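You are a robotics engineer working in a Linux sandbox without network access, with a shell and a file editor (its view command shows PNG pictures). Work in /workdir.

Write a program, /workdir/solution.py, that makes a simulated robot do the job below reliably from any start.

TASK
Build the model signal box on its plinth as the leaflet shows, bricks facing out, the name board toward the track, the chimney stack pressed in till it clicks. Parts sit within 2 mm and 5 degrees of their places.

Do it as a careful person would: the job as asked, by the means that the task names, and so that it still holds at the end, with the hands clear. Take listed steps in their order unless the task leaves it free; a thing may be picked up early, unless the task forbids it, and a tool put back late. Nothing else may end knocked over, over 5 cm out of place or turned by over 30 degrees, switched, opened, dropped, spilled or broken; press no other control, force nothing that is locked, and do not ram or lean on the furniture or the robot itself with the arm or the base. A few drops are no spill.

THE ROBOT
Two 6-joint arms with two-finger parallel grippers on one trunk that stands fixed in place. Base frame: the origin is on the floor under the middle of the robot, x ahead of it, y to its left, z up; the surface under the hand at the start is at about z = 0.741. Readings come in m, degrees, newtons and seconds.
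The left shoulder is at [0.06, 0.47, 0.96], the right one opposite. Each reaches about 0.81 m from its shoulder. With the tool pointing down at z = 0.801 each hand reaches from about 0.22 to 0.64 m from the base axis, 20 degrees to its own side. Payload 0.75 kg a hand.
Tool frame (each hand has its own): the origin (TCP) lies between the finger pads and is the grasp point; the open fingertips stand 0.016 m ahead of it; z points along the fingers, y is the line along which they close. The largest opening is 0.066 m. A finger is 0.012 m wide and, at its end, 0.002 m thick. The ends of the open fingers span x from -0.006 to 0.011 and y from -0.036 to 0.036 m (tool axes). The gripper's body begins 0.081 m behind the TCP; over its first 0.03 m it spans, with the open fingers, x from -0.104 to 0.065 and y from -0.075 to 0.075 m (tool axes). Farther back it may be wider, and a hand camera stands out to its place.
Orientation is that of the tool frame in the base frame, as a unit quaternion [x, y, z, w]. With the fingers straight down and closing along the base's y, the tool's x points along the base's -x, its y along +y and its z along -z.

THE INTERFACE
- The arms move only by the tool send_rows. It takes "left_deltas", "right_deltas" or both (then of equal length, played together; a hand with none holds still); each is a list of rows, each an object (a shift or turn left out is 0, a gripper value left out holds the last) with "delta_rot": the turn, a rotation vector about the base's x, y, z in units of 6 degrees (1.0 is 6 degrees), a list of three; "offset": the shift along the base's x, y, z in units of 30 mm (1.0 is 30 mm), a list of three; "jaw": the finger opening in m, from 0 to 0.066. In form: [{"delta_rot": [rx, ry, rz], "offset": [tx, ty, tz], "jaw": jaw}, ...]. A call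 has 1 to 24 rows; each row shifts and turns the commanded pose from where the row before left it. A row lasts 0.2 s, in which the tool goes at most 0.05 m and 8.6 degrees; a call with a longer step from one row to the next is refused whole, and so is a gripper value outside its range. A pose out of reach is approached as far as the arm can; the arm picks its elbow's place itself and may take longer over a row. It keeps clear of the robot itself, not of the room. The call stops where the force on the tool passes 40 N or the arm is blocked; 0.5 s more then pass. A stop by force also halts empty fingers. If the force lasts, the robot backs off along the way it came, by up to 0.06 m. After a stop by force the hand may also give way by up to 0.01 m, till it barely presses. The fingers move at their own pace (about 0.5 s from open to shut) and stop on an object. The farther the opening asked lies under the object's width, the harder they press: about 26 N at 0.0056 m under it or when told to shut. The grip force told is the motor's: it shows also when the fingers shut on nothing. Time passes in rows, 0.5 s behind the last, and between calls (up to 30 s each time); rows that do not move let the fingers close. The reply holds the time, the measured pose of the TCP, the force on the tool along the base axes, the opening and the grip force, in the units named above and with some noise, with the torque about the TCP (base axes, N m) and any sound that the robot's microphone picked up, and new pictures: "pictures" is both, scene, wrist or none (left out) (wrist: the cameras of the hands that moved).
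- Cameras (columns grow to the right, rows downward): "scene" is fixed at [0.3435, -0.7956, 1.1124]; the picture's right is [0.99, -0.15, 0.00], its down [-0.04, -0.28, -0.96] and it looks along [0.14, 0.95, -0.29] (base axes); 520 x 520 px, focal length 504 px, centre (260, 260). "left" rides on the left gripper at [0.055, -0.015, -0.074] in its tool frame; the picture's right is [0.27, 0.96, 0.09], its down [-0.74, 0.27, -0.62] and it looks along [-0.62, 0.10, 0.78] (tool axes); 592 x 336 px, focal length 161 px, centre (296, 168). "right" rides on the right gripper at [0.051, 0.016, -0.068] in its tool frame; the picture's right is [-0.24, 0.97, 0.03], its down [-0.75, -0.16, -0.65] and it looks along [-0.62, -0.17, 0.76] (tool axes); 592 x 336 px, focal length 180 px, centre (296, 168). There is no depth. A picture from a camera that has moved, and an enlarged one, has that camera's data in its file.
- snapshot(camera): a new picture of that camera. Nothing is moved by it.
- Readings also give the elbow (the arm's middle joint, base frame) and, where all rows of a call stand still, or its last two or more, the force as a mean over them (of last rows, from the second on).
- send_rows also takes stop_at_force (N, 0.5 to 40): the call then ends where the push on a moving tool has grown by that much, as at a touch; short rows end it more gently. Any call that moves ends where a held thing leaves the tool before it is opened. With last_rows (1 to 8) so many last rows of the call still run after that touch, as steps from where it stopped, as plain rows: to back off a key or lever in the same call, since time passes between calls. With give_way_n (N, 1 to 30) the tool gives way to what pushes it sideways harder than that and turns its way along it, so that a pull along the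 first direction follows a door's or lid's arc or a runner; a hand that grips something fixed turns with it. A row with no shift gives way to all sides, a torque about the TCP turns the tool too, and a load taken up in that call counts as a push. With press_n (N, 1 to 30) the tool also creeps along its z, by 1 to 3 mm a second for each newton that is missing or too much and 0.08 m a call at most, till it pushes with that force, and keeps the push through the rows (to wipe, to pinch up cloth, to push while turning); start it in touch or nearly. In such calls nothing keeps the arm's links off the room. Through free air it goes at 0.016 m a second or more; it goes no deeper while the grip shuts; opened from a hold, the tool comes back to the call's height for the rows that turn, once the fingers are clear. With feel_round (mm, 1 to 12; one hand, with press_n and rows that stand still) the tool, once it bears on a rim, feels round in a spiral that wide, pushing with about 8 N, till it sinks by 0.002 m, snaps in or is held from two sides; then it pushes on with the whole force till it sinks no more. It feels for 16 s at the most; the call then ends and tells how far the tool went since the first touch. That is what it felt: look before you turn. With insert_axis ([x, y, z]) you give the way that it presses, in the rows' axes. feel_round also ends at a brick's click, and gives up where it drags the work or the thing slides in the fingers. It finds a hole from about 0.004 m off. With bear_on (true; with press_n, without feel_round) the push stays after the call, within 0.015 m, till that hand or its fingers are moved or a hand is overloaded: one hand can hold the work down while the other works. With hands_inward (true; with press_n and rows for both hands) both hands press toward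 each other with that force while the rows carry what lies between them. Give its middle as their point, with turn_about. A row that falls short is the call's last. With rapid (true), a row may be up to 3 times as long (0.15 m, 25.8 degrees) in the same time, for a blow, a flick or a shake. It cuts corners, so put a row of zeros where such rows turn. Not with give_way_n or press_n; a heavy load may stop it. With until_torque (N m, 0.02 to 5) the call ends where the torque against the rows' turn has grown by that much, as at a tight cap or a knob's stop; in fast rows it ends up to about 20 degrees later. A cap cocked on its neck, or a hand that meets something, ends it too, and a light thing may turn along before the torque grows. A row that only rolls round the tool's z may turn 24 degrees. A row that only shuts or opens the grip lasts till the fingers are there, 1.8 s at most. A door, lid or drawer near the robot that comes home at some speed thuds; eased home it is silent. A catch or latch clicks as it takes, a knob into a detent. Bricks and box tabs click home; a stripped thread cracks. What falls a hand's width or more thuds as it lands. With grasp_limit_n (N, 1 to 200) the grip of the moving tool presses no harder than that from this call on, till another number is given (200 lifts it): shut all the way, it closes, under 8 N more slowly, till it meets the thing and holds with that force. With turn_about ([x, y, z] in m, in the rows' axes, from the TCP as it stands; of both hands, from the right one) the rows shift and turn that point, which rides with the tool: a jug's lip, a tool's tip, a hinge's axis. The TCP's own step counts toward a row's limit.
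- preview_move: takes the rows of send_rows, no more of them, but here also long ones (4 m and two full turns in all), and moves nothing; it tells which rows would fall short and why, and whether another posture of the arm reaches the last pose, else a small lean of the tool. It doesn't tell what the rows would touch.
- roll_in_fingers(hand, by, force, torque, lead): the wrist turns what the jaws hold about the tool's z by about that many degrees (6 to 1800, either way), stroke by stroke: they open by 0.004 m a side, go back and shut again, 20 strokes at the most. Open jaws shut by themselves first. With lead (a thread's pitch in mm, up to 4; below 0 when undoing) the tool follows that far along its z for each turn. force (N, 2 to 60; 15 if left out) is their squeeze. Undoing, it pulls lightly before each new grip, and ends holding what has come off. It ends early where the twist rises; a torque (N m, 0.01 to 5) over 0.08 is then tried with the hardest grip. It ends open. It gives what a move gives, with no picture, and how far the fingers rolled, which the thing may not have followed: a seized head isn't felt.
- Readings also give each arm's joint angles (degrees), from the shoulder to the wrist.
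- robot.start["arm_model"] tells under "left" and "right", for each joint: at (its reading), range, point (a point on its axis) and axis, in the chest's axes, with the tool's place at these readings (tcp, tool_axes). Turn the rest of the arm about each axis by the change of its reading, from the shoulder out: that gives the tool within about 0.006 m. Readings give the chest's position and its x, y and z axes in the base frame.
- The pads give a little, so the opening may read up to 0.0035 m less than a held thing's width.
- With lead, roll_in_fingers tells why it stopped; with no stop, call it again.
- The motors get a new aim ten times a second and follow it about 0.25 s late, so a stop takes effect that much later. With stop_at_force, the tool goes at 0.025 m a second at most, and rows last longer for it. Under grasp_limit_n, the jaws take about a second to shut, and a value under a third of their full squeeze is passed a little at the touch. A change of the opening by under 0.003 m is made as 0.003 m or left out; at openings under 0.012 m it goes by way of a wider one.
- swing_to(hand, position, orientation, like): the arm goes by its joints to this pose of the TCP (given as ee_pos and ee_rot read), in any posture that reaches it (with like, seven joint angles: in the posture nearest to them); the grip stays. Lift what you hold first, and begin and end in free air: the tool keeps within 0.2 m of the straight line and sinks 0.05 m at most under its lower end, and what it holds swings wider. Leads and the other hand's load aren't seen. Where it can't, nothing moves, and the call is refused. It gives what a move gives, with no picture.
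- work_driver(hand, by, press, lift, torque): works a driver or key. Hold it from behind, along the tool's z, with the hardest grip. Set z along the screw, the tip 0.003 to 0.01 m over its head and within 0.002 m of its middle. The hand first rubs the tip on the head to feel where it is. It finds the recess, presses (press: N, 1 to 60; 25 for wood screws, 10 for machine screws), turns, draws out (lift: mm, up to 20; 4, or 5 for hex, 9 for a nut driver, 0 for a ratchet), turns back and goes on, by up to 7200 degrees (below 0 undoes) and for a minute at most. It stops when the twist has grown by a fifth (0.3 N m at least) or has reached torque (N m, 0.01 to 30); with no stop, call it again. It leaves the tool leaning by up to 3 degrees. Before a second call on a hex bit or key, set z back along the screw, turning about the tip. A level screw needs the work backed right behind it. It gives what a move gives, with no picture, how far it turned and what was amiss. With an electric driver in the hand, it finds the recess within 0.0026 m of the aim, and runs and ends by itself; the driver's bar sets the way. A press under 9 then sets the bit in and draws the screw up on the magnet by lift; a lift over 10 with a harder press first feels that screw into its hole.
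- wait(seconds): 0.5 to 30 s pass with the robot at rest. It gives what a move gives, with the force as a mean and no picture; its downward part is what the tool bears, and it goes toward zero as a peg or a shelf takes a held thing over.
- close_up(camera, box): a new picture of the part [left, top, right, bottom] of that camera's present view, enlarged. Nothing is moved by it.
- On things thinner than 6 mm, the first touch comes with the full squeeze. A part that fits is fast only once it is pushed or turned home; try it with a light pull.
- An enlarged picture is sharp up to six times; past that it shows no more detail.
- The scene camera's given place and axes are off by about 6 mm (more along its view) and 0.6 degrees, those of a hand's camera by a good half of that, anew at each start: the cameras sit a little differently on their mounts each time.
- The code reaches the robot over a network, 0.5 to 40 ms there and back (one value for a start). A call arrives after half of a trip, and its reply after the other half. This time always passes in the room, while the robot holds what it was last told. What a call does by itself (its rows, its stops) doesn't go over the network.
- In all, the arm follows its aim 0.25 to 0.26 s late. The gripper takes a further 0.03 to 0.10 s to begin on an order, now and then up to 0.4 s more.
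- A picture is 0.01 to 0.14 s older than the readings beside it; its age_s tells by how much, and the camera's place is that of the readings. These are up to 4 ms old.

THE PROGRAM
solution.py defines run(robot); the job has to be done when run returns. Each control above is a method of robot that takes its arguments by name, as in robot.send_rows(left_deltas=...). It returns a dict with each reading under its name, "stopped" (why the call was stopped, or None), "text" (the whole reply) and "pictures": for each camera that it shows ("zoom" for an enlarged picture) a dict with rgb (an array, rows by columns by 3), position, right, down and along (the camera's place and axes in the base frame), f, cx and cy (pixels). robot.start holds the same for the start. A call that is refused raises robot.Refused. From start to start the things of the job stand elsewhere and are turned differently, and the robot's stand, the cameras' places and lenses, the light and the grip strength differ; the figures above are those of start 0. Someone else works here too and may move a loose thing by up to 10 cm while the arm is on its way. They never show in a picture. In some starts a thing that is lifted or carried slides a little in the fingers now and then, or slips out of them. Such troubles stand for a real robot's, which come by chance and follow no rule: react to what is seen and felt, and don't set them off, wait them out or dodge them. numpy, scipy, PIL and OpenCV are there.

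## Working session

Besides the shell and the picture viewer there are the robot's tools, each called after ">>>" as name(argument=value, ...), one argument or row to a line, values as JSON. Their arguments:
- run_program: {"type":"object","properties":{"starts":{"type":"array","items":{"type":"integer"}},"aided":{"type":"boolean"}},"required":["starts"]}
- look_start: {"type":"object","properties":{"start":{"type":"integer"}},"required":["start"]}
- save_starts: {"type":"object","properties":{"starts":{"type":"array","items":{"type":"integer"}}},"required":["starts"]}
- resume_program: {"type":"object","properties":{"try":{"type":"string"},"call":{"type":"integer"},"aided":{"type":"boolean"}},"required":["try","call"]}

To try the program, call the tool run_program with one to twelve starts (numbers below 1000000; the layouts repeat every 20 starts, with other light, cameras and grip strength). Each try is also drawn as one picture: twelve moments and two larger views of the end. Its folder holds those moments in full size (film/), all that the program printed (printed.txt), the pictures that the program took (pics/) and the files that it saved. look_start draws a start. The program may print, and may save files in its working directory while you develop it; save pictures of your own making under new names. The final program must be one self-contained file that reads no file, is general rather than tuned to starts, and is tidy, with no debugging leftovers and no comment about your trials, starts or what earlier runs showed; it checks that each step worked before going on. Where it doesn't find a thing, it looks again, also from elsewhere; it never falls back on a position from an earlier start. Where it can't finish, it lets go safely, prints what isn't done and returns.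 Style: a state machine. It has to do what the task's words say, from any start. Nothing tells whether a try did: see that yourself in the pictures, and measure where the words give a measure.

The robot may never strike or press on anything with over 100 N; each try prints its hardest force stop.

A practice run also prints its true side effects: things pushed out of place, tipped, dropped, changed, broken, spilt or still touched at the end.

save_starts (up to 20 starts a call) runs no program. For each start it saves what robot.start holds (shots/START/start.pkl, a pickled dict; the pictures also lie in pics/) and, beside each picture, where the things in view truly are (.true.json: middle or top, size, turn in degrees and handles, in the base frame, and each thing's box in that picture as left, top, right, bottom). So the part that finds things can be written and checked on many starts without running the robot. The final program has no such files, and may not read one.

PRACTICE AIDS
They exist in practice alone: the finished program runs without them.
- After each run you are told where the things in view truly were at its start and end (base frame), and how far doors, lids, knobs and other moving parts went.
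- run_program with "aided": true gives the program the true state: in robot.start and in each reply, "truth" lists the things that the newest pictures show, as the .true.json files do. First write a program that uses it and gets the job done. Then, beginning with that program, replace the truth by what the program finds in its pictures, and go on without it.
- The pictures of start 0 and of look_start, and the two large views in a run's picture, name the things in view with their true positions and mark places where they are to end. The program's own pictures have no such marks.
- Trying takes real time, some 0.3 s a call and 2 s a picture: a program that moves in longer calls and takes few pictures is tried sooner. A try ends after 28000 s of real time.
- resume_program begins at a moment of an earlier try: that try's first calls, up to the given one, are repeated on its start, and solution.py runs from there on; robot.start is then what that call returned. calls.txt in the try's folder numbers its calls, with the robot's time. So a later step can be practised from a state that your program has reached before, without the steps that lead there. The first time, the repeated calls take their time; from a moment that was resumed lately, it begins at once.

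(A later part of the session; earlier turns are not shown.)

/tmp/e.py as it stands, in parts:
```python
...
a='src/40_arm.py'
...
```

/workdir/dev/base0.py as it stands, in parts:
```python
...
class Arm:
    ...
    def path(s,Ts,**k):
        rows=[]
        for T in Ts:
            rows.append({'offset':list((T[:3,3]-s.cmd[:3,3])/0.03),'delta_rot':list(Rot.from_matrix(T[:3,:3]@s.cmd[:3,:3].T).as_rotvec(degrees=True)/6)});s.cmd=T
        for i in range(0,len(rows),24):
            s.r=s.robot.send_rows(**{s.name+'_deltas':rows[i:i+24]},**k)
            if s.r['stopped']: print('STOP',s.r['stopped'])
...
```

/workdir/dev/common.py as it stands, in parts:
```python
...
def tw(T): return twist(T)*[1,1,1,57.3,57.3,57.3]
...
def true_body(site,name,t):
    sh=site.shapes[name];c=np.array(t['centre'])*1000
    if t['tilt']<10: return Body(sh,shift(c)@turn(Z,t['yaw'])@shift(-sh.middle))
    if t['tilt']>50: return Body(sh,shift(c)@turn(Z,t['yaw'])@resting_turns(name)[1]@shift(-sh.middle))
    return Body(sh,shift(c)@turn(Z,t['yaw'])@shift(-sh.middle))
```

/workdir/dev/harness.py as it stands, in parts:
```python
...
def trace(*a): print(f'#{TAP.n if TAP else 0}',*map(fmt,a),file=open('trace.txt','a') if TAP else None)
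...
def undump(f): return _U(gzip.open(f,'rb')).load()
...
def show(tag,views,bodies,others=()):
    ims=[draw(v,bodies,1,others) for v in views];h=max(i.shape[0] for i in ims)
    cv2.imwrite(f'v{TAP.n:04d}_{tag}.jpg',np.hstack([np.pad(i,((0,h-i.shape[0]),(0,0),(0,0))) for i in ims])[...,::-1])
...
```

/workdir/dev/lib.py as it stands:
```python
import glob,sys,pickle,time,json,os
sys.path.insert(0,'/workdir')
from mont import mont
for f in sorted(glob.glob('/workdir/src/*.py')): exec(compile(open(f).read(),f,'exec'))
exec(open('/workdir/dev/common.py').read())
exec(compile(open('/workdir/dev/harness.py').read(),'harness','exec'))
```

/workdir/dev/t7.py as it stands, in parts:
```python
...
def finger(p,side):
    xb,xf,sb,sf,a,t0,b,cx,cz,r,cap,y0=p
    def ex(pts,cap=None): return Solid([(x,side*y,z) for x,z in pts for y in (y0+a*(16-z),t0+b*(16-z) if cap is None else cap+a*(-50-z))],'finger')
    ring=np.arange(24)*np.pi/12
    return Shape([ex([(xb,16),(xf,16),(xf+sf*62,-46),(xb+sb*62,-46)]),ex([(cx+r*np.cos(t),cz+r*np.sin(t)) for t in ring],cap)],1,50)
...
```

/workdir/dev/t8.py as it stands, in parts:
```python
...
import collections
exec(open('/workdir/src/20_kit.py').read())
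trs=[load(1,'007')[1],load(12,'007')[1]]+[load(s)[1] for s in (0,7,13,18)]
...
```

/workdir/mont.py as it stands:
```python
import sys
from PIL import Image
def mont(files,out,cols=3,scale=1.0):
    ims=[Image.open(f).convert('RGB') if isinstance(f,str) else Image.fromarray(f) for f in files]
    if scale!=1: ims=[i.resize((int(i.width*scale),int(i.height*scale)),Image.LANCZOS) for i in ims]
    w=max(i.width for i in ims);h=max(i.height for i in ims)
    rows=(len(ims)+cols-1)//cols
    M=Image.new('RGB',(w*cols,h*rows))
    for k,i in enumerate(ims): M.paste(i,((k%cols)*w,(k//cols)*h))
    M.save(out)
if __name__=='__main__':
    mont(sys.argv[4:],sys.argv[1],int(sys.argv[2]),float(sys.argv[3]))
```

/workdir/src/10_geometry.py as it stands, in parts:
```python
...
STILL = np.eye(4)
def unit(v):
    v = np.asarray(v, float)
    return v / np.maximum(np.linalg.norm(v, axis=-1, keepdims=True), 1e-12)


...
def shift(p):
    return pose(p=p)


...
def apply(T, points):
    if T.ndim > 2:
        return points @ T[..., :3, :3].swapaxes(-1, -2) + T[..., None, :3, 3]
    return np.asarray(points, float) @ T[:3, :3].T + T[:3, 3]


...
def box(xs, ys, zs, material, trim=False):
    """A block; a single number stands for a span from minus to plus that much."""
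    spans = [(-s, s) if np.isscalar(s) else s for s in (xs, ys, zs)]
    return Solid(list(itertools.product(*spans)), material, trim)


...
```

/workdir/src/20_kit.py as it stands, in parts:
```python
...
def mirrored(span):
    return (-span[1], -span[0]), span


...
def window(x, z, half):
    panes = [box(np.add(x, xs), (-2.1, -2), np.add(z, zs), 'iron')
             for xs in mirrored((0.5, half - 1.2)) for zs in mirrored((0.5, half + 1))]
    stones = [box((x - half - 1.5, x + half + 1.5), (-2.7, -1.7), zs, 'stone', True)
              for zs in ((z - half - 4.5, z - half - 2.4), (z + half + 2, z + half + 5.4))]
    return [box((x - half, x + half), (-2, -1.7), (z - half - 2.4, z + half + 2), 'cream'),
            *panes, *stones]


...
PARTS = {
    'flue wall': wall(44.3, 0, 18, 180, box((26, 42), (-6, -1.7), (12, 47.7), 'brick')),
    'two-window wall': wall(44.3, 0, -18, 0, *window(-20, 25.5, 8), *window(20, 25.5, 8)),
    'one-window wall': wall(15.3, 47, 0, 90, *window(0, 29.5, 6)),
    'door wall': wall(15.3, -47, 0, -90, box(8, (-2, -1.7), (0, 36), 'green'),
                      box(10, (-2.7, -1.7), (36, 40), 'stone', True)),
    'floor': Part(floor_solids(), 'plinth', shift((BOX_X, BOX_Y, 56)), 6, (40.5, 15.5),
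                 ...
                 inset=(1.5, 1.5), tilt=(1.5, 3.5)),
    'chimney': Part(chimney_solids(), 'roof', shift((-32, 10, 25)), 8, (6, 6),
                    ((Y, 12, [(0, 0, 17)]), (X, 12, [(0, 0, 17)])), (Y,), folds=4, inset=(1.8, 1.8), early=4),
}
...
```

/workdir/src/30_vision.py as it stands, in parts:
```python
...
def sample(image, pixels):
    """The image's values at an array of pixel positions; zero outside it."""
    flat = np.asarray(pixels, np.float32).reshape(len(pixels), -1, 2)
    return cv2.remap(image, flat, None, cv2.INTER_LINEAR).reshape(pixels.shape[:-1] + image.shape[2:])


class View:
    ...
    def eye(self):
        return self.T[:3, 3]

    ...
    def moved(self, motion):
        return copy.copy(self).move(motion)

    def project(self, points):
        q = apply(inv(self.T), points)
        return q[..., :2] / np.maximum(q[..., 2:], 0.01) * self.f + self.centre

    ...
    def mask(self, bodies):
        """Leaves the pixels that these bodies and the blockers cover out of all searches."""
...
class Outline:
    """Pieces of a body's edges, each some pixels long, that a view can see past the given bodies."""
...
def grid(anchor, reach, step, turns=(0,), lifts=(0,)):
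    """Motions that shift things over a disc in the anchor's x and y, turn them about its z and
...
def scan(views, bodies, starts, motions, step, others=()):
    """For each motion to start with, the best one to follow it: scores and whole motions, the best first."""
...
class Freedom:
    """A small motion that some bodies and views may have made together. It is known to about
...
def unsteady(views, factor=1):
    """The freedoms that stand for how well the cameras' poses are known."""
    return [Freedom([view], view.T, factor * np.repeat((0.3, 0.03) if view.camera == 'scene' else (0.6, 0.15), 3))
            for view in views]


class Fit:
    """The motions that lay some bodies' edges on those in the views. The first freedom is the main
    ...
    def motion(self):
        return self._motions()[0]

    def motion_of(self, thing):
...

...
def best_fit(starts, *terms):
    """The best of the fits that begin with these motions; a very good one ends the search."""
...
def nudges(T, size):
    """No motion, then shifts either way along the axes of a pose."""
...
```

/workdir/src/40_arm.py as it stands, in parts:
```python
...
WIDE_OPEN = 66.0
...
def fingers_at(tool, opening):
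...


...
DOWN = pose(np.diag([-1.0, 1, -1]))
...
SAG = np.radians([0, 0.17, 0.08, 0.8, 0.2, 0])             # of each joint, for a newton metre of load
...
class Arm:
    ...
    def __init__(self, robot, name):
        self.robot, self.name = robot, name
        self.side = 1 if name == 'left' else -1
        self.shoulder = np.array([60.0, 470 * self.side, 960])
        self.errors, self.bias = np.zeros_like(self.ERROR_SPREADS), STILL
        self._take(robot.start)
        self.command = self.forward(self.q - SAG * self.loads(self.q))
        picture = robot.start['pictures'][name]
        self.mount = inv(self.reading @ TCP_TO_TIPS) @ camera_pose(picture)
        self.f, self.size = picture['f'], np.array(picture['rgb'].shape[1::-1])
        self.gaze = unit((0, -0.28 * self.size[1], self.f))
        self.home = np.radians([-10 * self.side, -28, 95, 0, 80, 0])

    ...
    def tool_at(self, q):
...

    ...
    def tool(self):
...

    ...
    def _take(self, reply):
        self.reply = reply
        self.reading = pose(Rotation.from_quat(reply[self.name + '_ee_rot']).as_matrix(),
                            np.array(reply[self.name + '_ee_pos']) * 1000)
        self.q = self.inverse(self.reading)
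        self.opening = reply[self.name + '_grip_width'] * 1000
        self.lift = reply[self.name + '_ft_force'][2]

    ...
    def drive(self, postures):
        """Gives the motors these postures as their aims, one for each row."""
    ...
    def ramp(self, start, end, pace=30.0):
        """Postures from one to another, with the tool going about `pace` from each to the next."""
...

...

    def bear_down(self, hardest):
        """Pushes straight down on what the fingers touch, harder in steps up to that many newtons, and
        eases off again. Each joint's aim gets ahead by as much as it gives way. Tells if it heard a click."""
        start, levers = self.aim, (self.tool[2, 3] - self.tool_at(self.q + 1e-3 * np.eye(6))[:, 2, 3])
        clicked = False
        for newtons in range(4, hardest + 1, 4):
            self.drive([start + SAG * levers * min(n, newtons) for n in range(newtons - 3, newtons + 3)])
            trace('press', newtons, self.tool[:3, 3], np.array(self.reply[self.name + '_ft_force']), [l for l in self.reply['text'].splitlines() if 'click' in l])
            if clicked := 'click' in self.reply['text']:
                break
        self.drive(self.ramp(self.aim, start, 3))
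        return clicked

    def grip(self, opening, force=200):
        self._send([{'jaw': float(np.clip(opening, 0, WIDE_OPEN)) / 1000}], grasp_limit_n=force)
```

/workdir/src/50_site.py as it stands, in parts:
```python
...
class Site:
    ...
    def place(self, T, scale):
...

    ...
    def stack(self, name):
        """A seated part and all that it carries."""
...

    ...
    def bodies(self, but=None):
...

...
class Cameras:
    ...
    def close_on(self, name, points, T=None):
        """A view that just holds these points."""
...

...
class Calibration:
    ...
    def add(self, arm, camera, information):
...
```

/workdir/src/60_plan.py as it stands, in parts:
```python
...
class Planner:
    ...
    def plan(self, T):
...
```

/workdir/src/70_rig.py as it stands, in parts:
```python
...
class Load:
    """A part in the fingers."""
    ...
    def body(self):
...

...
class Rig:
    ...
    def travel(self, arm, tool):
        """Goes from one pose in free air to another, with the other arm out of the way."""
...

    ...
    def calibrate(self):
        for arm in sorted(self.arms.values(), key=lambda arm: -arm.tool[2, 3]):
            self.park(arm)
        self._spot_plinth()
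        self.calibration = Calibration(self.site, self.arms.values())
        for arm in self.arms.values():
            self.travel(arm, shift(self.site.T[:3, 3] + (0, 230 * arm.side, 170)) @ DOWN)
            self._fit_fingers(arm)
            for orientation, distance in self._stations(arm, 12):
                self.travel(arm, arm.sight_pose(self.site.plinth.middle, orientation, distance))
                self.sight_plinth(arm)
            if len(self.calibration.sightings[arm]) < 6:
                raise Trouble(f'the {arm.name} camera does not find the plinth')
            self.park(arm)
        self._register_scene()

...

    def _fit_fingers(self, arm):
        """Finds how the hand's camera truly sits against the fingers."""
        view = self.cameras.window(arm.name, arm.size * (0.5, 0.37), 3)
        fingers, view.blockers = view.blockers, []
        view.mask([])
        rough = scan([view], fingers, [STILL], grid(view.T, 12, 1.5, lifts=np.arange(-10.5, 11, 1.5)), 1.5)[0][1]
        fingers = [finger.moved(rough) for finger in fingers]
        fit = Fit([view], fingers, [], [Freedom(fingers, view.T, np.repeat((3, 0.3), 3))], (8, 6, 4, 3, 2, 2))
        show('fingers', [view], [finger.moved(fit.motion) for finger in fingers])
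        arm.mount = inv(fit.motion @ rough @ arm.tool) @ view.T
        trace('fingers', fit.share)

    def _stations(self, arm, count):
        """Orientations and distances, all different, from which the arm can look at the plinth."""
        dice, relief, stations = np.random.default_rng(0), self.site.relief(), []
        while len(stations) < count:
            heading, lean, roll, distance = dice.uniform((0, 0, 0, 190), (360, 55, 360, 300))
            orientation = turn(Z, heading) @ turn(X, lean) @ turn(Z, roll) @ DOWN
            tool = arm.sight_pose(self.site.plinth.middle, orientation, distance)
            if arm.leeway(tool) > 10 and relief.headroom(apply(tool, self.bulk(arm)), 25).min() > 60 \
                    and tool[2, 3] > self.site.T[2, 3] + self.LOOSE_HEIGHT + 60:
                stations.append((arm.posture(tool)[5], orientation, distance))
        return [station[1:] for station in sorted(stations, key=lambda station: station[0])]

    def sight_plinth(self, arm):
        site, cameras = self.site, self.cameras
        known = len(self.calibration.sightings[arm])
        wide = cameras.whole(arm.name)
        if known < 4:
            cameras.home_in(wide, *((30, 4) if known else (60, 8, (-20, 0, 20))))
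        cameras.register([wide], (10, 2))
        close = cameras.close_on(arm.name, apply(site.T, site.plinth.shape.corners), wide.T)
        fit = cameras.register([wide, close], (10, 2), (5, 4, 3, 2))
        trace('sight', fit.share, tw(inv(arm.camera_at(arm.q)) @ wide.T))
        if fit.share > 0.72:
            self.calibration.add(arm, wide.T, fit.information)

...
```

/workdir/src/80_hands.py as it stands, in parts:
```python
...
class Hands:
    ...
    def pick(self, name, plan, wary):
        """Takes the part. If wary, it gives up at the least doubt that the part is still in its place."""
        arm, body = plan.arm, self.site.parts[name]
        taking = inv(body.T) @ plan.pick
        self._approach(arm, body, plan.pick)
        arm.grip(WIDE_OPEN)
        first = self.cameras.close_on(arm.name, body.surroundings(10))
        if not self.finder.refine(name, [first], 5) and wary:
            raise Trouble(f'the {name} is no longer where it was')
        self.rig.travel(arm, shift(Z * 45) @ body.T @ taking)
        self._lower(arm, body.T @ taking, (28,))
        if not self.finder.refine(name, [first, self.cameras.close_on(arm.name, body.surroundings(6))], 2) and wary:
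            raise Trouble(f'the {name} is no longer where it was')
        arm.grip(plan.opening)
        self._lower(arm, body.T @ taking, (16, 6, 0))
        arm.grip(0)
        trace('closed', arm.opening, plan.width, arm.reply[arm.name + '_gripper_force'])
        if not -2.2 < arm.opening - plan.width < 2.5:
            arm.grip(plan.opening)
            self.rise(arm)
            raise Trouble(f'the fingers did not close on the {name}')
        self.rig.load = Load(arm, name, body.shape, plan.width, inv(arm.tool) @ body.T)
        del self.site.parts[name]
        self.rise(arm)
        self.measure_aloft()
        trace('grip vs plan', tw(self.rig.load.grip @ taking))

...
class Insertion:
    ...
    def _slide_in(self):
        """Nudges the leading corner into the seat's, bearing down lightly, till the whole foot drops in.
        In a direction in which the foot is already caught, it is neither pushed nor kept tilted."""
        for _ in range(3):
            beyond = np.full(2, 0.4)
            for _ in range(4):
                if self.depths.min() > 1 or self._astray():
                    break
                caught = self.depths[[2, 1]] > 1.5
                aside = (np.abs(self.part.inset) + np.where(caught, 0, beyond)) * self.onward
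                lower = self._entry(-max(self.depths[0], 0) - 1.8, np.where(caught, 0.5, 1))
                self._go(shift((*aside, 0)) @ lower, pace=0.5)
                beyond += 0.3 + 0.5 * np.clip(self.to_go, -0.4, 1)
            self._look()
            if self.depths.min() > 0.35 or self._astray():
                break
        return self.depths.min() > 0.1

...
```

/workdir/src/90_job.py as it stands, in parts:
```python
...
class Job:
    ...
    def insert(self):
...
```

View /tmp/a.png

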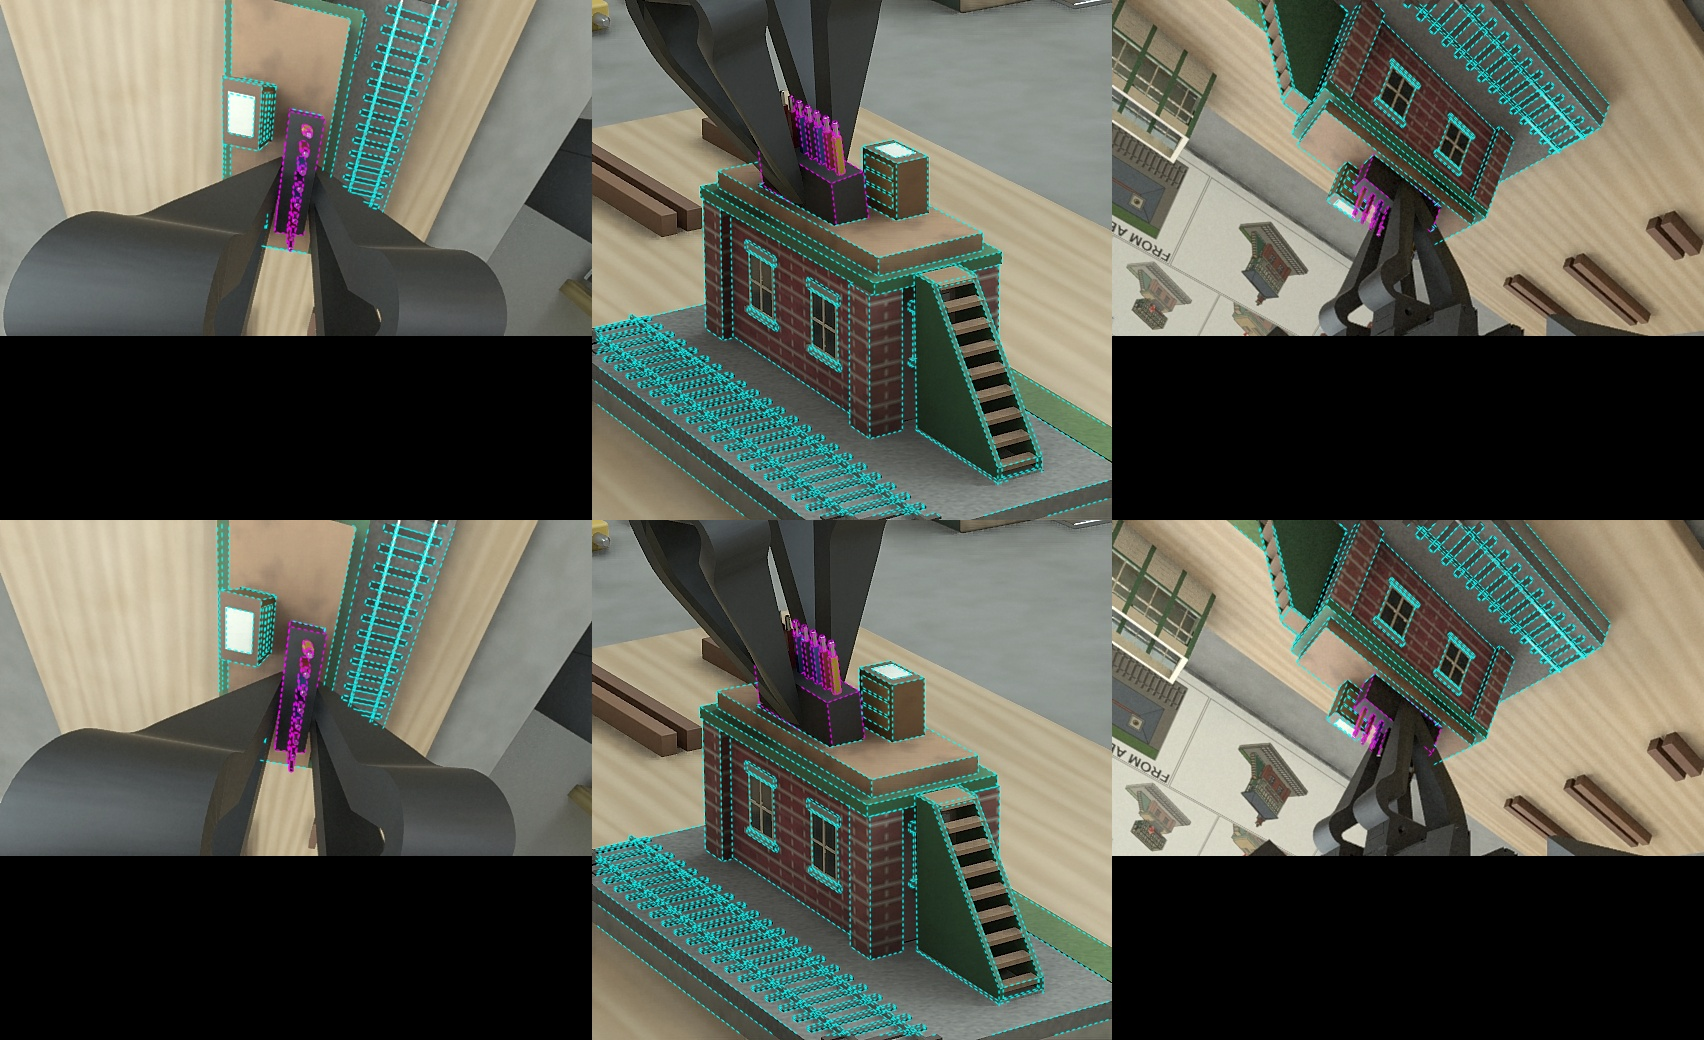

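```bash
cd /workdir/dev && cat > t18.py <<'E'
from lib import *
# rectified picture of the door wall's outer face from inspect pickles
ims=[]
for d in sorted(glob.glob('/workdir/runs/018_start*')):
    for f in sorted(glob.glob(d+'/inspect*.pkl'))[2:6]:
        site,V,n,t,M=undump(f)
        if n!='door wall' or t['tilt']>10: continue
        b=true_body(site,n,t).moved(M);others=site.bodies(but=n)
        fit=Fit(V,[b],others,[Freedom([b],shift(b.middle),[3,3,.3,1,1,10]),*unsteady(V)],(10,8,6,4,3,2));b.T=fit.motion@b.T
        for v in V:
            v=v.moved(fit.motion_of(v));e=unit(apply(inv(b.T),v.eye))
            if e[1]<-0.45:
                xs,zs=np.meshgrid(np.arange(-19,19,.125),np.arange(52,-2,-.125))
                P=apply(b.T,np.stack([xs,xs*0-1.7,zs],-1)*site.scale)
                im=np.ascontiguousarray((255*(sample(v.rgb,v.project(P))/255.)**.7).astype(np.uint8))
                for z in (30,32,34,36,38,40,47.7): cv2.line(im,(0,int((52-z)*8)),(60,int((52-z)*8)),(0,255,255),1)
                for x in (-10,-8,8,10): cv2.line(im,(int((x+19)*8),0),(int((x+19)*8),80),(0,255,255),1)
                cv2.putText(im,f'{d[-2:]} {v.camera} {e[2]:.2f}',(3,420),0,.6,(255,255,0),1);ims.append(im)
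        break
mont(ims[:10],'/tmp/a.png',5,1)
E
export OMP_NUM_THREADS=1; python t18.py
```

```text
(no output)
```

View /tmp/a.png

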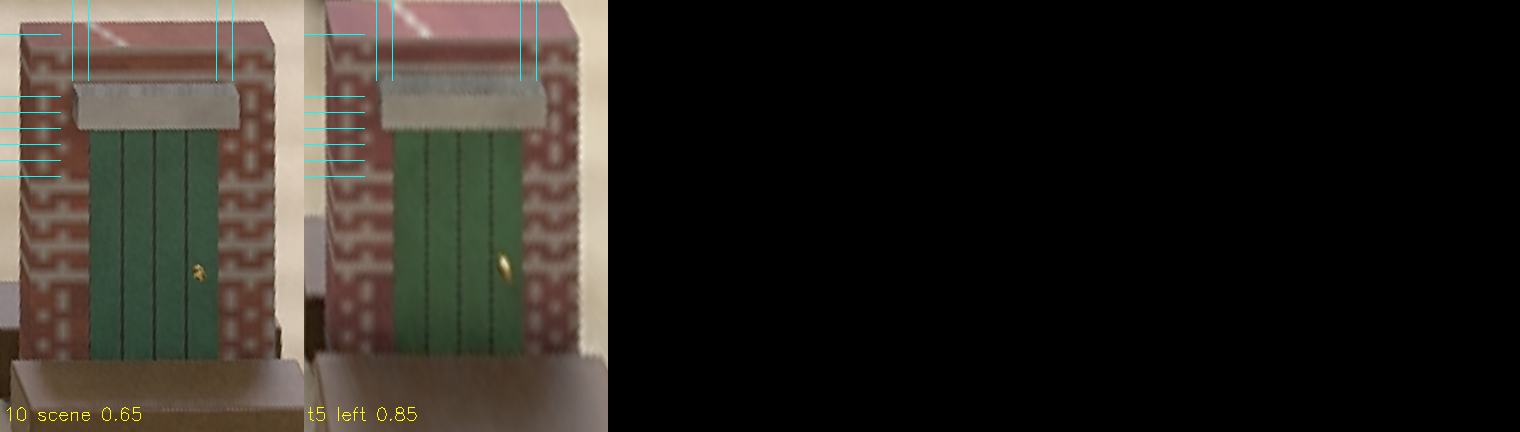

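```bash
cd /workdir/dev && python - <<'E'
import sys; sys.path.insert(0,'/workdir/dev'); from ed import *
sub('src/20_kit.py',"""box(8, (-2, -1.7), (0, 36), 'green'),
                      box(10, (-2.7, -1.7), (36, 40), 'stone', True))""","""box(8, (-2, -1.7), (0, 39.2), 'green'),
                      box(10, (-3.2, -1.7), (39.2, 43.3), 'stone', True))""")
E
cat > t18.py <<'E'
from lib import *
# rectified picture of a wall's outer face from inspect pickles, with the model's edges
ims=collections=[];cnt={}
for d in sorted(glob.glob('/workdir/runs/01[78]_start*')):
    for f in sorted(glob.glob(d+'/inspect*.pkl'))[:5]:
        site,V,n,t,M=undump(f)
        if 'wall' not in n or n=='flue wall' or t['tilt']>10 or cnt.get(n,0)>=3: continue
        site.place(site.T,site.scale)
        b=true_body(site,n,t).moved(M);others=site.bodies(but=n)
        fit=Fit(V,[b],others,[Freedom([b],shift(b.middle),[3,3,.3,1,1,10]),*unsteady(V)],(10,8,6,4,3,2));b.T=fit.motion@b.T
        for v in V:
            v=v.moved(fit.motion_of(v));e=unit(apply(inv(b.T),v.eye))
            if e[1]<-0.45:
                x0=25 if 'two' in n else 0
                xs,zs=np.meshgrid(np.arange(-19,19,.125)+x0,np.arange(54,4,-.125))
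                P=apply(b.T,np.stack([xs,xs*0-1.7,zs],-1)*site.scale)
                im=np.ascontiguousarray((255*(sample(v.rgb,v.project(P))/255.)**.7).astype(np.uint8))
                o=Outline(v,b,[b],10);p=apply(inv(b.T),o.points)/site.scale;E=apply(inv(b.T),v.eye)/site.scale
                p=p+(E-p)*((-1.7-p[:,1])/(E-p)[:,1])[:,None]
                for q in p: cv2.circle(im,(int((q[0]-x0+19)*8),int((54-q[2])*8)),1,(0,255,255),-1)
                cv2.putText(im,f'{d[-2:]} {v.camera} {fit.share:.2f}',(3,390),0,.6,(255,255,0),1);ims.append(im);cnt[n]=cnt.get(n,0)+1
mont(ims[:10],'/tmp/a.png',5,1)
E
export OMP_NUM_THREADS=1; python t18.py
```

```text
(no output)
```

View /tmp/a.png

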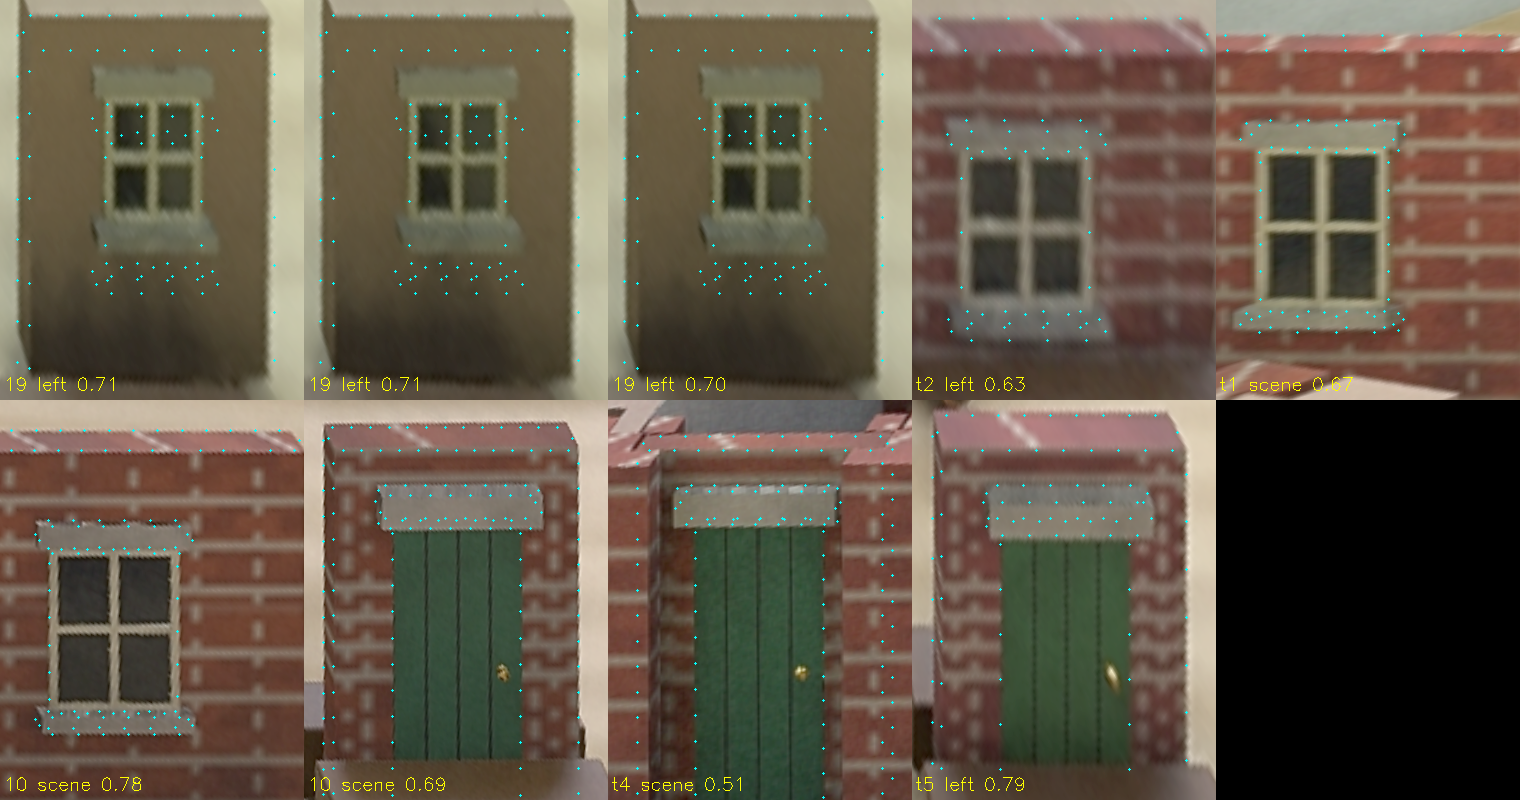

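```bash
cd /workdir/dev && python - <<'E'
import sys; sys.path.insert(0,'/workdir/dev'); from ed import *
sub('src/20_kit.py',"(0, 39.2), 'green'","(0, 38), 'green'")
sub('src/20_kit.py',"(39.2, 43.3)","(38, 43.1)")
sub('src/20_kit.py',"(-2.1, -2), np.add(z, zs)","(-2, -1.9), np.add(z, zs)")
sub('src/20_kit.py',"mirrored((0.5, half - 1.2))","mirrored((0.5, half - 0.9))")
sub('src/20_kit.py',"box((x - half, x + half), (-2, -1.7),","box((x - half, x + half), (-1.9, -1.7),")
sub('src/20_kit.py',"shift((-32, 10, 25)), 8,","shift((-32, 10, 26.7)), 6.3,")
sub('src/20_kit.py',"inset=(1.8, 1.8), early=4)","inset=(1.8, 1.8))")
# click
sub('src/40_arm.py',"""        self.reply = reply
""","""        self.reply = reply
        self.clicks += any(word in str(reply.get('heard')) for word in ('snap', 'click'))
""")
sub('src/40_arm.py',"""        self._take(robot.start)
""","""        self.clicks = 0
        self._take(robot.start)
""")
cut('src/40_arm.py',"    def bear_down","    def grip",'''    def bear_down(self, hardest):
        """Pushes straight down on what the fingers touch, harder in steps up to that many newtons or till
        it clicks, and eases off again. Each joint's aim gets ahead by as much as the joint gives way."""
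        start, levers = self.aim, (self.tool[2, 3] - self.tool_at(self.q + 1e-3 * np.eye(6))[:, 2, 3])
        clicks = self.clicks
        for newtons in range(4, hardest + 1, 4):
            if self.clicks == clicks:
                self.drive([start + SAG * levers * min(n, newtons) for n in range(newtons - 3, newtons + 3)])
                trace('press', newtons, self.tool[:3, 3], np.array(self.reply[self.name + '_ft_force']), self.clicks)
        self.drive(self.ramp(self.aim, start, 3))

''')
cut('src/70_rig.py',"    def _fit_fingers","    def _stations",'''    def _fit_fingers(self, arm):
        """Finds how the hand's camera truly sits against the fingers."""
        best, mount = 0, arm.mount
        tips = list(itertools.product((-12, 10), (-40, 40), (-16, 8)))
        for opening, place in ((40, (0, 230, 170)), (30, (-130, 330, 190)), (48, (-80, 150, 200))):
            self.travel(arm, shift(self.site.T[:3, 3] + np.multiply(place, (1, arm.side, 1))) @ DOWN)
            arm.grip(opening)
            view = self.cameras.close_on(arm.name, apply(arm.tool, tips))
            fingers, view.blockers = fingers_at(arm.tool, arm.opening), []
            view.mask([])
            rough = scan([view], fingers, [STILL], grid(view.T, 12, 1.5, lifts=np.arange(-10.5, 11, 1.5)), 1.5)[0][1]
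            fingers = [finger.moved(rough) for finger in fingers]
            fit = best_fit(nudges(view.T, 2), [view], fingers, [], [Freedom(fingers, view.T, np.repeat((3, 0.3), 3))],
                           (8, 6, 4, 3, 2, 2))
            show('fingers', [view], [finger.moved(fit.motion) for finger in fingers])
            trace('fingers', fit.share, tw(inv(arm.mount) @ inv(fit.motion @ rough @ arm.tool) @ view.T))
            if fit.share > best:
                best, mount = fit.share, inv(fit.motion @ rough @ arm.tool) @ view.T
            if best > 0.8:
                break
        arm.mount = mount
        arm.grip(WIDE_OPEN)

''')
sub('src/70_rig.py',"""            self.travel(arm, shift(self.site.T[:3, 3] + (0, 230 * arm.side, 170)) @ DOWN)
""","")
sub('src/70_rig.py',"if fit.share > 0.72:","if fit.share > 0.76:")
sub('src/80_hands.py',"""        if not -2.2 < arm.opening - plan.width < 2.5:""","""        if not min(0.8 * plan.width, plan.width - 2.2) < arm.opening < plan.width + 2.5:""")
sub('src/80_hands.py',"Load(arm, name, body.shape, plan.width,","Load(arm, name, body.shape, arm.opening + 1,")
sub('src/80_hands.py',"np.where(caught, 0, beyond)","np.where(caught, 0.5, beyond)")
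sub('src/80_hands.py',"np.where(caught, 0.5, 1))","np.where(caught, 0.75, 1))")
sub('src/80_hands.py',"it is neither pushed nor kept tilted.","it is pushed and tilted less.")
E
grep -h " sight " ../runs/01[78]*/trace.txt | awk '{print int($3*50)/50}' | sort | uniq -c | tr '\n' ';'; python brief.py 018_start4 330 470 | cut -c1-170 | head -120
```

```text
      1 0.56;      1 0.6;      2 0.62;      4 0.66;      5 0.68;      3 0.7;      2 0.72;      1 0.74;      1 0.76;      3 0.8;      3 0.82;     12 0.84;     38 0.86;     43 0.88;     60 0.9;     53 0.92;     69 0.94;     34 0.96;      1 0.98;#337 inspect one-window wall 0.11 0.43 tilt 0
#337 ===== one-window wall left 3.17 lean 30.42 [3.0 0 36.2]
#337 STATE PICK one-window wall t 565 cpu 61
#340 refine one-window wall 0.75 0.32 [3.7 2.7 0 0.8 1.4 0.1]
#342 lower 28 [-1.3 -0.9 1.4 0 0.3 -0.1] 4.00
#343 refine one-window wall 0.57 0.42 [-0.4 0.5 0.3 0 -0.1 -0.4]
#345 lower 16 [-0.4 -0.4 -0.4 0.1 0 0.3] 3.80
#346 lower 6 [-0.1 -0.3 -0.4 0.1 0 -0.1] 4.00
#347 lower 0 [0.3 -0.5 -0.2 0.1 -0.1 0] 4.50
#348 closed 2.40 3.35 29.30
#352 measure 0.78 [0.7 0.8] 0.19 [5.0 -0.3 -0.3 -0.2 0.1 0.7]
#352 grip vs plan [4.5 -0.1 -0.4 -0.2 0.7 -0.1]
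#352 STATE INSERT one-window wall t 580 cpu 62
#355 watcher [56.0 -15.0 117.6 -13.4 38.5 33.0] [185.0 -202.0 322.3]
#356 -- attempt 0 (1, 1) 18.00 2
#357 go [71.0 -9.0 5.4 1.5] togo [-0.6 1.6] depths [-22.1 -22.6 -25.0 -25.5] err [1.9 -0.3 4.0] Fz 4.10
#358 go [59.4 -8.9 6.0 1.4] togo [1.7 1.2] depths [-10.2 -10.7 -13.4 -13.9] err [-0.3 0.1 -0.7] Fz 4.30
#361 slid 0.82 [0.6 0.4 0] 0.81 [0 0.8 -1.2] 0.77 [0.2 0 0] 0.90 [0.1 0.3 -0.7] plays
#361 measure 0.84 [0.7 0.9 0.8] 0.33 [0 -0.1 0 0.2 0.1 -0.4]
#361 SEEN [57.8 -8.6 6.1 1.7] togo [2.2 -0.2] depths [-8.7 -9.2 -11.9 -12.4] Fz 4.30
#362 go [56.5 -8.5 6.1 1.7] togo [2.0 -1.1] depths [-7.3 -7.8 -10.6 -11.1] err [-0.7 2.4 0.4] Fz -2.00
#363 go [51.6 -8.6 5.9 1.6] togo [1.7 0.5] depths [-2.6 -3.0 -5.7 -6.2] err [-0.3 0.8 -1.9] Fz 2.80
#364 go [50.2 -9.1 6.0 1.5] togo [1.8 1.7] depths [-1.1 -1.6 -4.2 -4.8] err [-0.5 -0.4 -1.4] Fz -2.60
#365 go [48.0 -9.0 5.4 1.6] togo [0.5 0.6] depths [1.0 0.5 -1.9 -2.4] err [0.8 0.7 0.1] Fz 2.60
#366 go [45.9 -9.2 5.7 1.6] togo [0.4 0.3] depths [3.2 2.7 0.1 -0.4] err [-0.8 -0.7 -0.4] Fz 3.30
#368 go [46.2 -4.6 5.6 1.0] togo [-0.4 1.2] depths [2.7 2.4 -0.3 -0.5] err [-0.5 -1.2 2.3] Fz 0.80
#369 go [46.0 -4.6 5.7 1.1] togo [-0.4 0.9] depths [2.9 2.6 -0.1 -0.4] err [-0.6 -0.9 1.5] Fz 3.00
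#370 go [46.1 -4.7 5.7 1.0] togo [-0.9 1.6] depths [2.8 2.5 -0.2 -0.5] err [-0.2 -1.5 1.9] Fz 3.90
#373 slid 0.82 [0.5 0.6 0.1] 0.77 [-0.2 0.5 -0.4] 0.78 [0.3 0 -0.1] 0.90 [0 0.3 -0.1] plays
#373 measure 0.83 [0.7 0.9 0.8] 0.33 [0 -0.2 0.1 0.3 -0.1 -0.1]
#373 SEEN [45.5 -4.3 5.7 0.9] togo [0 0.6] depths [3.4 3.2 0.4 0.2] Fz 3.90
#374 go [45.4 -4.4 5.7 1.0] togo [-0.1 0.6] depths [3.5 3.3 0.5 0.3] err [-0.3 -0.5 1.6] Fz 3.50
#375 go [45.4 -4.4 5.7 1.0] togo [-0.1 0.6] depths [3.5 3.3 0.5 0.3] err [-0.6 -0.5 1.8] Fz 3.40
#376 go [45.3 -4.4 5.7 1.0] togo [-0.2 0.6] depths [3.6 3.4 0.6 0.4] err [-0.8 -0.5 1.7] Fz 3.80
#377 go [45.3 -4.4 5.7 1.0] togo [-0.2 0.5] depths [3.6 3.4 0.6 0.4] err [-1.0 -0.4 1.8] Fz 3.00
#380 slid 0.83 [0.1 0 0] 0.80 [-0.1 0.1 -0.1] 0.78 [0.1 0.1 -0.1] 0.91 [-0.1 0.1 0] plays
#380 measure 0.83 [0.7 0.9 0.8] 0.34 [0 0.1 0 -0.1 -0.1 -0.3]
#380 SEEN [45.3 -4.3 6.0 0.8] togo [0.2 0.3] depths [3.7 3.5 0.5 0.3] Fz 3.00
#381 go [45.3 -4.2 5.5 0.8] togo [-0.2 0.6] depths [3.6 3.3 0.7 0.4] err [-0.3 -0.5 1.8] Fz 3.90
#382 go [45.3 -4.3 5.2 0.8] togo [-0.2 1.0] depths [3.5 3.2 0.7 0.5] err [-0.5 -0.9 1.7] Fz 5.40
#383 go [45.0 -4.2 5.7 0.9] togo [-0.3 0.7] depths [3.9 3.7 0.9 0.7] err [-0.5 -0.6 1.3] Fz 0.90
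#384 go [45.2 -4.7 5.7 1.2] togo [-1.5 1.6] depths [3.7 3.4 0.7 0.4] err [0.5 -1.5 2.0] Fz -2.60
#387 slid 0.82 [1.1 1.0 0.2] 0.77 [-0.3 -0.1 0.2] 0.78 [0.2 0.1 -0.1] 0.90 [0.1 0.1 -0.1] plays
#387 measure 0.83 [0.7 0.9 0.8] 0.32 [0.1 -0.1 0 0.1 0.1 -0.2]
#387 SEEN [45.5 -4.7 6.0 1.1] togo [0 0.6] depths [3.5 3.2 0.3 0.1] Fz -2.60
#388 go [73.5 -9.0 5.6 1.7] togo [0.9 2.4] depths [-24.5 -25.0 -27.5 -28.0] err [0.5 -1.1 -1.6] Fz -1.60
#388 -- attempt 1 (1, 1) 18.00 2
#389 go [66.8 -9.1 5.5 1.7] togo [1.2 1.6] depths [-17.8 -18.3 -20.7 -21.2] err [0.1 -0.3 -0.3] Fz -1.60
#390 go [58.9 -8.8 5.8 1.2] togo [2.3 2.4] depths [-9.8 -10.3 -12.9 -13.4] err [-1.0 -1.0 -1.2] Fz 2.30
#393 slid 0.83 [0.4 0 0] 0.84 [0.1 -0.1 0.2] 0.78 [-0.1 0 -0.1] 0.90 [-0.2 0 -0.1] plays
#393 measure 0.84 [0.8 0.9 0.8] 0.38 [0.1 0.1 -0.1 -0.3 0 -0.2]
#393 SEEN [59.3 -9.2 6.1 1.1] togo [2.2 2.4] depths [-10.1 -10.6 -13.3 -13.9] Fz 2.30
#394 go [56.8 -9.1 5.6 1.2] togo [0.4 1.8] depths [-7.7 -8.2 -10.7 -11.2] err [0.9 -0.5 0.7] Fz 3.60
#395 go [53.4 -9.1 5.6 1.2] togo [1.0 1.9] depths [-4.3 -4.8 -7.3 -7.8] err [0.3 -0.6 -0.2] Fz 4.00
#396 go [52.1 -9.2 5.7 1.6] togo [1.3 2.1] depths [-3.0 -3.5 -6.0 -6.5] err [0 -0.8 0.5] Fz 3.60
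#397 go [49.2 -9.1 5.4 1.4] togo [1.0 1.9] depths [-0.2 -0.7 -3.1 -3.6] err [0.3 -0.5 1.3] Fz 4.80
#398 go [48.3 -9.1 5.5 1.5] togo [0.6 1.2] depths [0.8 0.2 -2.2 -2.7] err [0.7 0.1 1.2] Fz 0.30
#399 go [48.1 -9.1 5.6 1.6] togo [0.3 1.0] depths [1.0 0.5 -2.0 -2.6] err [1.0 0.3 1.8] Fz 2.70
#400 go [46.3 -9.2 5.8 1.5] togo [0.6 0.1] depths [2.8 2.3 -0.3 -0.9] err [-0.9 -0.5 0] Fz -3.00
#402 go [46.3 -4.5 5.7 0.8] togo [-0.3 0.9] depths [2.6 2.3 -0.4 -0.7] err [-0.7 -0.8 1.9] Fz 1.00
#403 go [46.0 -4.5 5.8 0.9] togo [-0.3 0.7] depths [2.9 2.7 -0.1 -0.4] err [-0.8 -0.6 1.4] Fz 2.60
#404 go [46.0 -4.5 5.9 1.2] togo [-0.4 0.6] depths [3.0 2.7 -0.1 -0.4] err [-0.8 -0.6 1.8] Fz 1.60
#407 slid 0.82 [0.2 0.4 0] 0.77 [-0.1 0.3 -0.4] 0.78 [0.1 0 -0.1] 0.90 [0.1 0 0.1] plays
#407 measure 0.85 [0.7 0.9 0.8] 0.38 [-0.2 -0.1 0 0.2 -0.1 0.1]
#407 SEEN [45.3 -4.2 5.8 1.2] togo [0.1 0.1] depths [3.6 3.4 0.5 0.3] Fz 1.60
#408 go [45.1 -4.4 5.8 1.2] togo [0.1 0.1] depths [3.9 3.6 0.8 0.5] err [-0.5 -0.1 1.5] Fz -0.60
#409 go [45.2 -4.4 5.7 1.0] togo [-0.1 0.7] depths [3.7 3.5 0.7 0.5] err [-0.7 -0.6 1.9] Fz 6.80
#410 go [45.2 -4.3 5.9 1.1] togo [-0.1 0.6] depths [3.8 3.5 0.7 0.4] err [-0.9 -0.5 1.7] Fz 3.50
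#411 go [45.5 -4.3 5.9 1.1] togo [-0.2 0.5] depths [3.5 3.2 0.4 0.1] err [-1.0 -0.4 2.1] Fz -0.60
#414 slid 0.82 [0.1 0.2 0] 0.78 [0 -0.2 0.1] 0.78 [0.1 0.1 -0.1] 0.90 [0 0 0] plays
#414 measure 0.82 [0.7 0.9 0.8] 0.35 [0 0.1 0 0.1 0.1 -0.2]
#414 SEEN [45.7 -4.3 6.0 1.3] togo [0.1 0.4] depths [3.3 3.1 0.1 -0.1] Fz -0.60
#415 go [45.3 -4.2 5.9 1.2] togo [0.1 0.1] depths [3.7 3.5 0.6 0.3] err [-0.5 -0.1 1.4] Fz -1.60
#416 go [45.3 -4.2 5.9 1.2] togo [0.1 0.1] depths [3.7 3.5 0.6 0.3] err [-0.8 -0.1 1.8] Fz -1.70
#417 go [45.3 -4.2 5.9 1.2] togo [0.1 0.1] depths [3.7 3.5 0.6 0.3] err [-1.1 -0.1 1.8] Fz -0.60
#418 go [51.9 -4.9 5.5 1.3] togo [-2.1 1.6] depths [-3.0 -3.3 -5.9 -6.2] err [0.7 -1.6 8.4] Fz 0.00
#421 slid 0.83 [0.1 0.1 0] 0.76 [0.1 0 0] 0.79 [0 0.1 -0.1] 0.91 [0 0 0] plays
#421 measure 0.83 [0.8 0.9 0.7] 0.33 [0 0 0 -0.2 0 0]
#421 SEEN [51.9 -5.0 5.5 1.2] togo [-2.1 1.7] depths [-3.0 -3.3 -5.9 -6.2] Fz 0.00
#422 go [72.3 -8.8 5.5 1.5] togo [1.4 2.1] depths [-23.3 -23.8 -26.2 -26.7] err [-0.1 -0.9 -2.8] Fz -2.40
#422 -- attempt 2 (-1, 1) 18.00 2
#423 go [65.1 -8.9 -5.8 -1.4] togo [0.9 2.4] depths [-16.1 -16.6 -19.1 -19.6] err [-0.3 -1.1 -1.9] Fz -3.50
#424 go [61.9 -9.1 -6.0 -1.5] togo [1.5 1.4] depths [-12.7 -13.2 -15.9 -16.4] err [0.2 -0.1 1.8] Fz 3.90
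#427 slid 0.83 [0.4 -0.5 0] 0.81 [-0.1 0.4 -0.6] 0.79 [-0.5 -0.1 -0.1] 0.90 [-0.5 -0.3 -0.1] plays
#427 measure 0.86 [0.8 0.9 0.8] 0.35 [0.2 0.6 -0.1 -0.2 0.1 0.2]
#427 SEEN [61.8 -9.3 -6.0 -1.2] togo [2.1 0.6] depths [-12.7 -13.2 -15.8 -16.4] Fz 3.90
#428 go [54.4 -8.9 -5.8 -1.8] togo [0.5 1.1] depths [-5.3 -5.8 -8.4 -8.9] err [-0.8 0.2 -1.7] Fz 2.00
#429 go [53.8 -9.1 -5.6 -1.4] togo [1.1 1.2] depths [-4.7 -5.3 -7.7 -8.3] err [-0.2 0.1 0.2] Fz 2.60
#430 go [52.2 -9.3 -5.7 -1.6] togo [1.0 2.3] depths [-3.1 -3.6 -6.1 -6.7] err [-0.3 -1.0 0.6] Fz 3.80
#431 go [49.3 -9.3 -6.0 -1.8] togo [1.2 2.3] depths [-0.2 -0.7 -3.4 -3.9] err [-0.1 -1.0 1.5] Fz 5.10
#432 go [49.0 -9.5 -5.7 -1.4] togo [2.2 2.4] depths [0.1 -0.5 -3.0 -3.5] err [0.9 -1.1 1.9] Fz 2.10
#433 go [48.7 -9.4 -5.8 -1.6] togo [2.6 2.1] depths [0.4 -0.2 -2.8 -3.3] err [1.3 -0.8 2.5] Fz 5.50
#434 go [48.6 -9.2 -6.1 -1.8] togo [-0.2 1.0] depths [0.6 0 -2.7 -3.2] err [0.2 -1.4 1.7] Fz -4.20
#435 go [47.9 -9.4 -5.8 -1.4] togo [-0.7 -0.8] depths [1.2 0.6 -1.9 -2.5] err [-0.1 -0.3 1.2] Fz -4.90
#436 go [47.0 -8.8 -5.7 -1.9] togo [-0.9 -0.7] depths [2.0 1.5 -1.0 -1.5] err [-0.2 -0.7 0.9] Fz 0.90
#438 go [47.7 -4.2 -5.9 -1.7] togo [1.2 -0.6] depths [1.2 1.0 -1.9 -2.1] err [2.0 0.4 2.6] Fz -0.20
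#441 slid 0.82 [-0.6 -0.4 -0.1] 0.79 [0.1 0.3 -0.2] 0.77 [-0.4 -0.1 -0.1] 0.91 [0.1 0.1 0] plays
#441 measure 0.88 [0.8 0.9 0.8] 0.37 [-0.2 -0.2 0 0.1 0 0]
#441 SEEN [47.2 -4.0 -5.9 -1.5] togo [1.8 -0.2] depths [1.7 1.5 -1.4 -1.6] Fz -0.20
#442 go [46.7 -4.3 -6.2 -1.3] togo [1.2 -0.1] depths [2.3 2.1 -0.9 -1.1] err [1.6 0.1 1.3] Fz -3.90
#443 go [45.7 -4.5 -5.7 -1.6] togo [0.7 0] depths [3.2 3.0 0.2 -0.1] err [1.8 0 0.9] Fz -3.60
#444 go [46.1 -4.3 -6.0 -1.7] togo [1.4 0.1] depths [2.9 2.6 -0.3 -0.5] err [3.2 -0.2 2.2] Fz -3.20
#445 go [46.0 -4.4 -6.0 -1.5] togo [-0.2 -0.7] depths [3.0 2.8 -0.2 -0.5] err [2.4 0.6 1.7] Fz -5.10
#448 slid 0.82 [-0.3 -0.1 0] 0.80 [-0.1 -0.1 0.1] 0.77 [-0.4 0 -0.2] 0.90 [0 0.3 0] plays
#448 measure 0.89 [0.8 0.9 0.9] 0.44 [0 -0.1 0 0 0.1 0.1]
#448 SEEN [46.0 -4.4 -6.0 -1.6] togo [-0.2 -0.2] depths [3.0 2.7 -0.2 -0.5] Fz -5.10
#449 go [45.6 -4.7 -5.9 -1.4] togo [0.2 0.7] depths [3.3 3.1 0.2 -0.1] err [0.6 -0.8 1.5] Fz 1.90
#450 go [45.3 -4.5 -6.0 -1.5] togo [0.2 0.2] depths [3.7 3.4 0.5 0.2] err [1.0 -0.3 1.5] Fz 3.70
#451 go [45.2 -4.6 -6.0 -1.5] togo [0.6 0.5] depths [3.8 3.5 0.6 0.3] err [1.8 -0.5 1.8] Fz -2.80
#452 go [45.1 -4.7 -6.1 -1.4] togo [-0.1 0.2] depths [4.0 3.7 0.7 0.4] err [1.7 -0.3 1.7] Fz -4.20
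#455 slid 0.83 [0.2 0.1 0] 0.81 [0.1 0.3 0.2] 0.77 [-0.3 0 -0.1] 0.91 [0.1 -0.2 0] plays
#455 measure 0.88 [0.8 0.9 0.7] 0.46 [0 0 0 0.1 0 0]
#455 SEEN [45.2 -4.6 -6.2 -1.4] togo [-0.1 -0.2] depths [3.8 3.5 0.6 0.3] Fz -4.20
#457 go [47.2 -0.4 -0.4 -0.2] togo [1.7 0.8] depths [0.2 0.2 0 -0.1] err [1.6 -0.8 7.0] Fz 2.70
#460 slid 0.82 [0.2 0.8 0.1] 0.77 [0.2 -0.3 -0.1] 0.78 [0.1 0.1 -0.2] 0.90 [0.2 0.2 0.1] plays
#460 measure 0.84 [0.8 1.0 0.6] 0.30 [0 -0.1 0 0.3 -0.2 -0.1]
#460 SEEN [47.0 -0.1 -0.4 -0.5] togo [0.8 0.6] depths [0.4 0.4 0.2 0.2] Fz 2.70
#461 go [46.7 0 -1.1 -0.7] togo [1.6 2.0] depths [0.8 0.8 0.3 0.3] err [1.6 -2.2 11.8] Fz 8.90
#464 slid 0.82 [0.4 0.2 0] 0.74 [-0.2 0 0.1] 0.78 [0.1 0 -0.1] 0.90 [-0.1 -0.1 0.1] plays
#464 measure 0.85 [0.8 1.0 0.6] 0.30 [0 0.1 -0.1 1.5 -0.5 -0.5]
```

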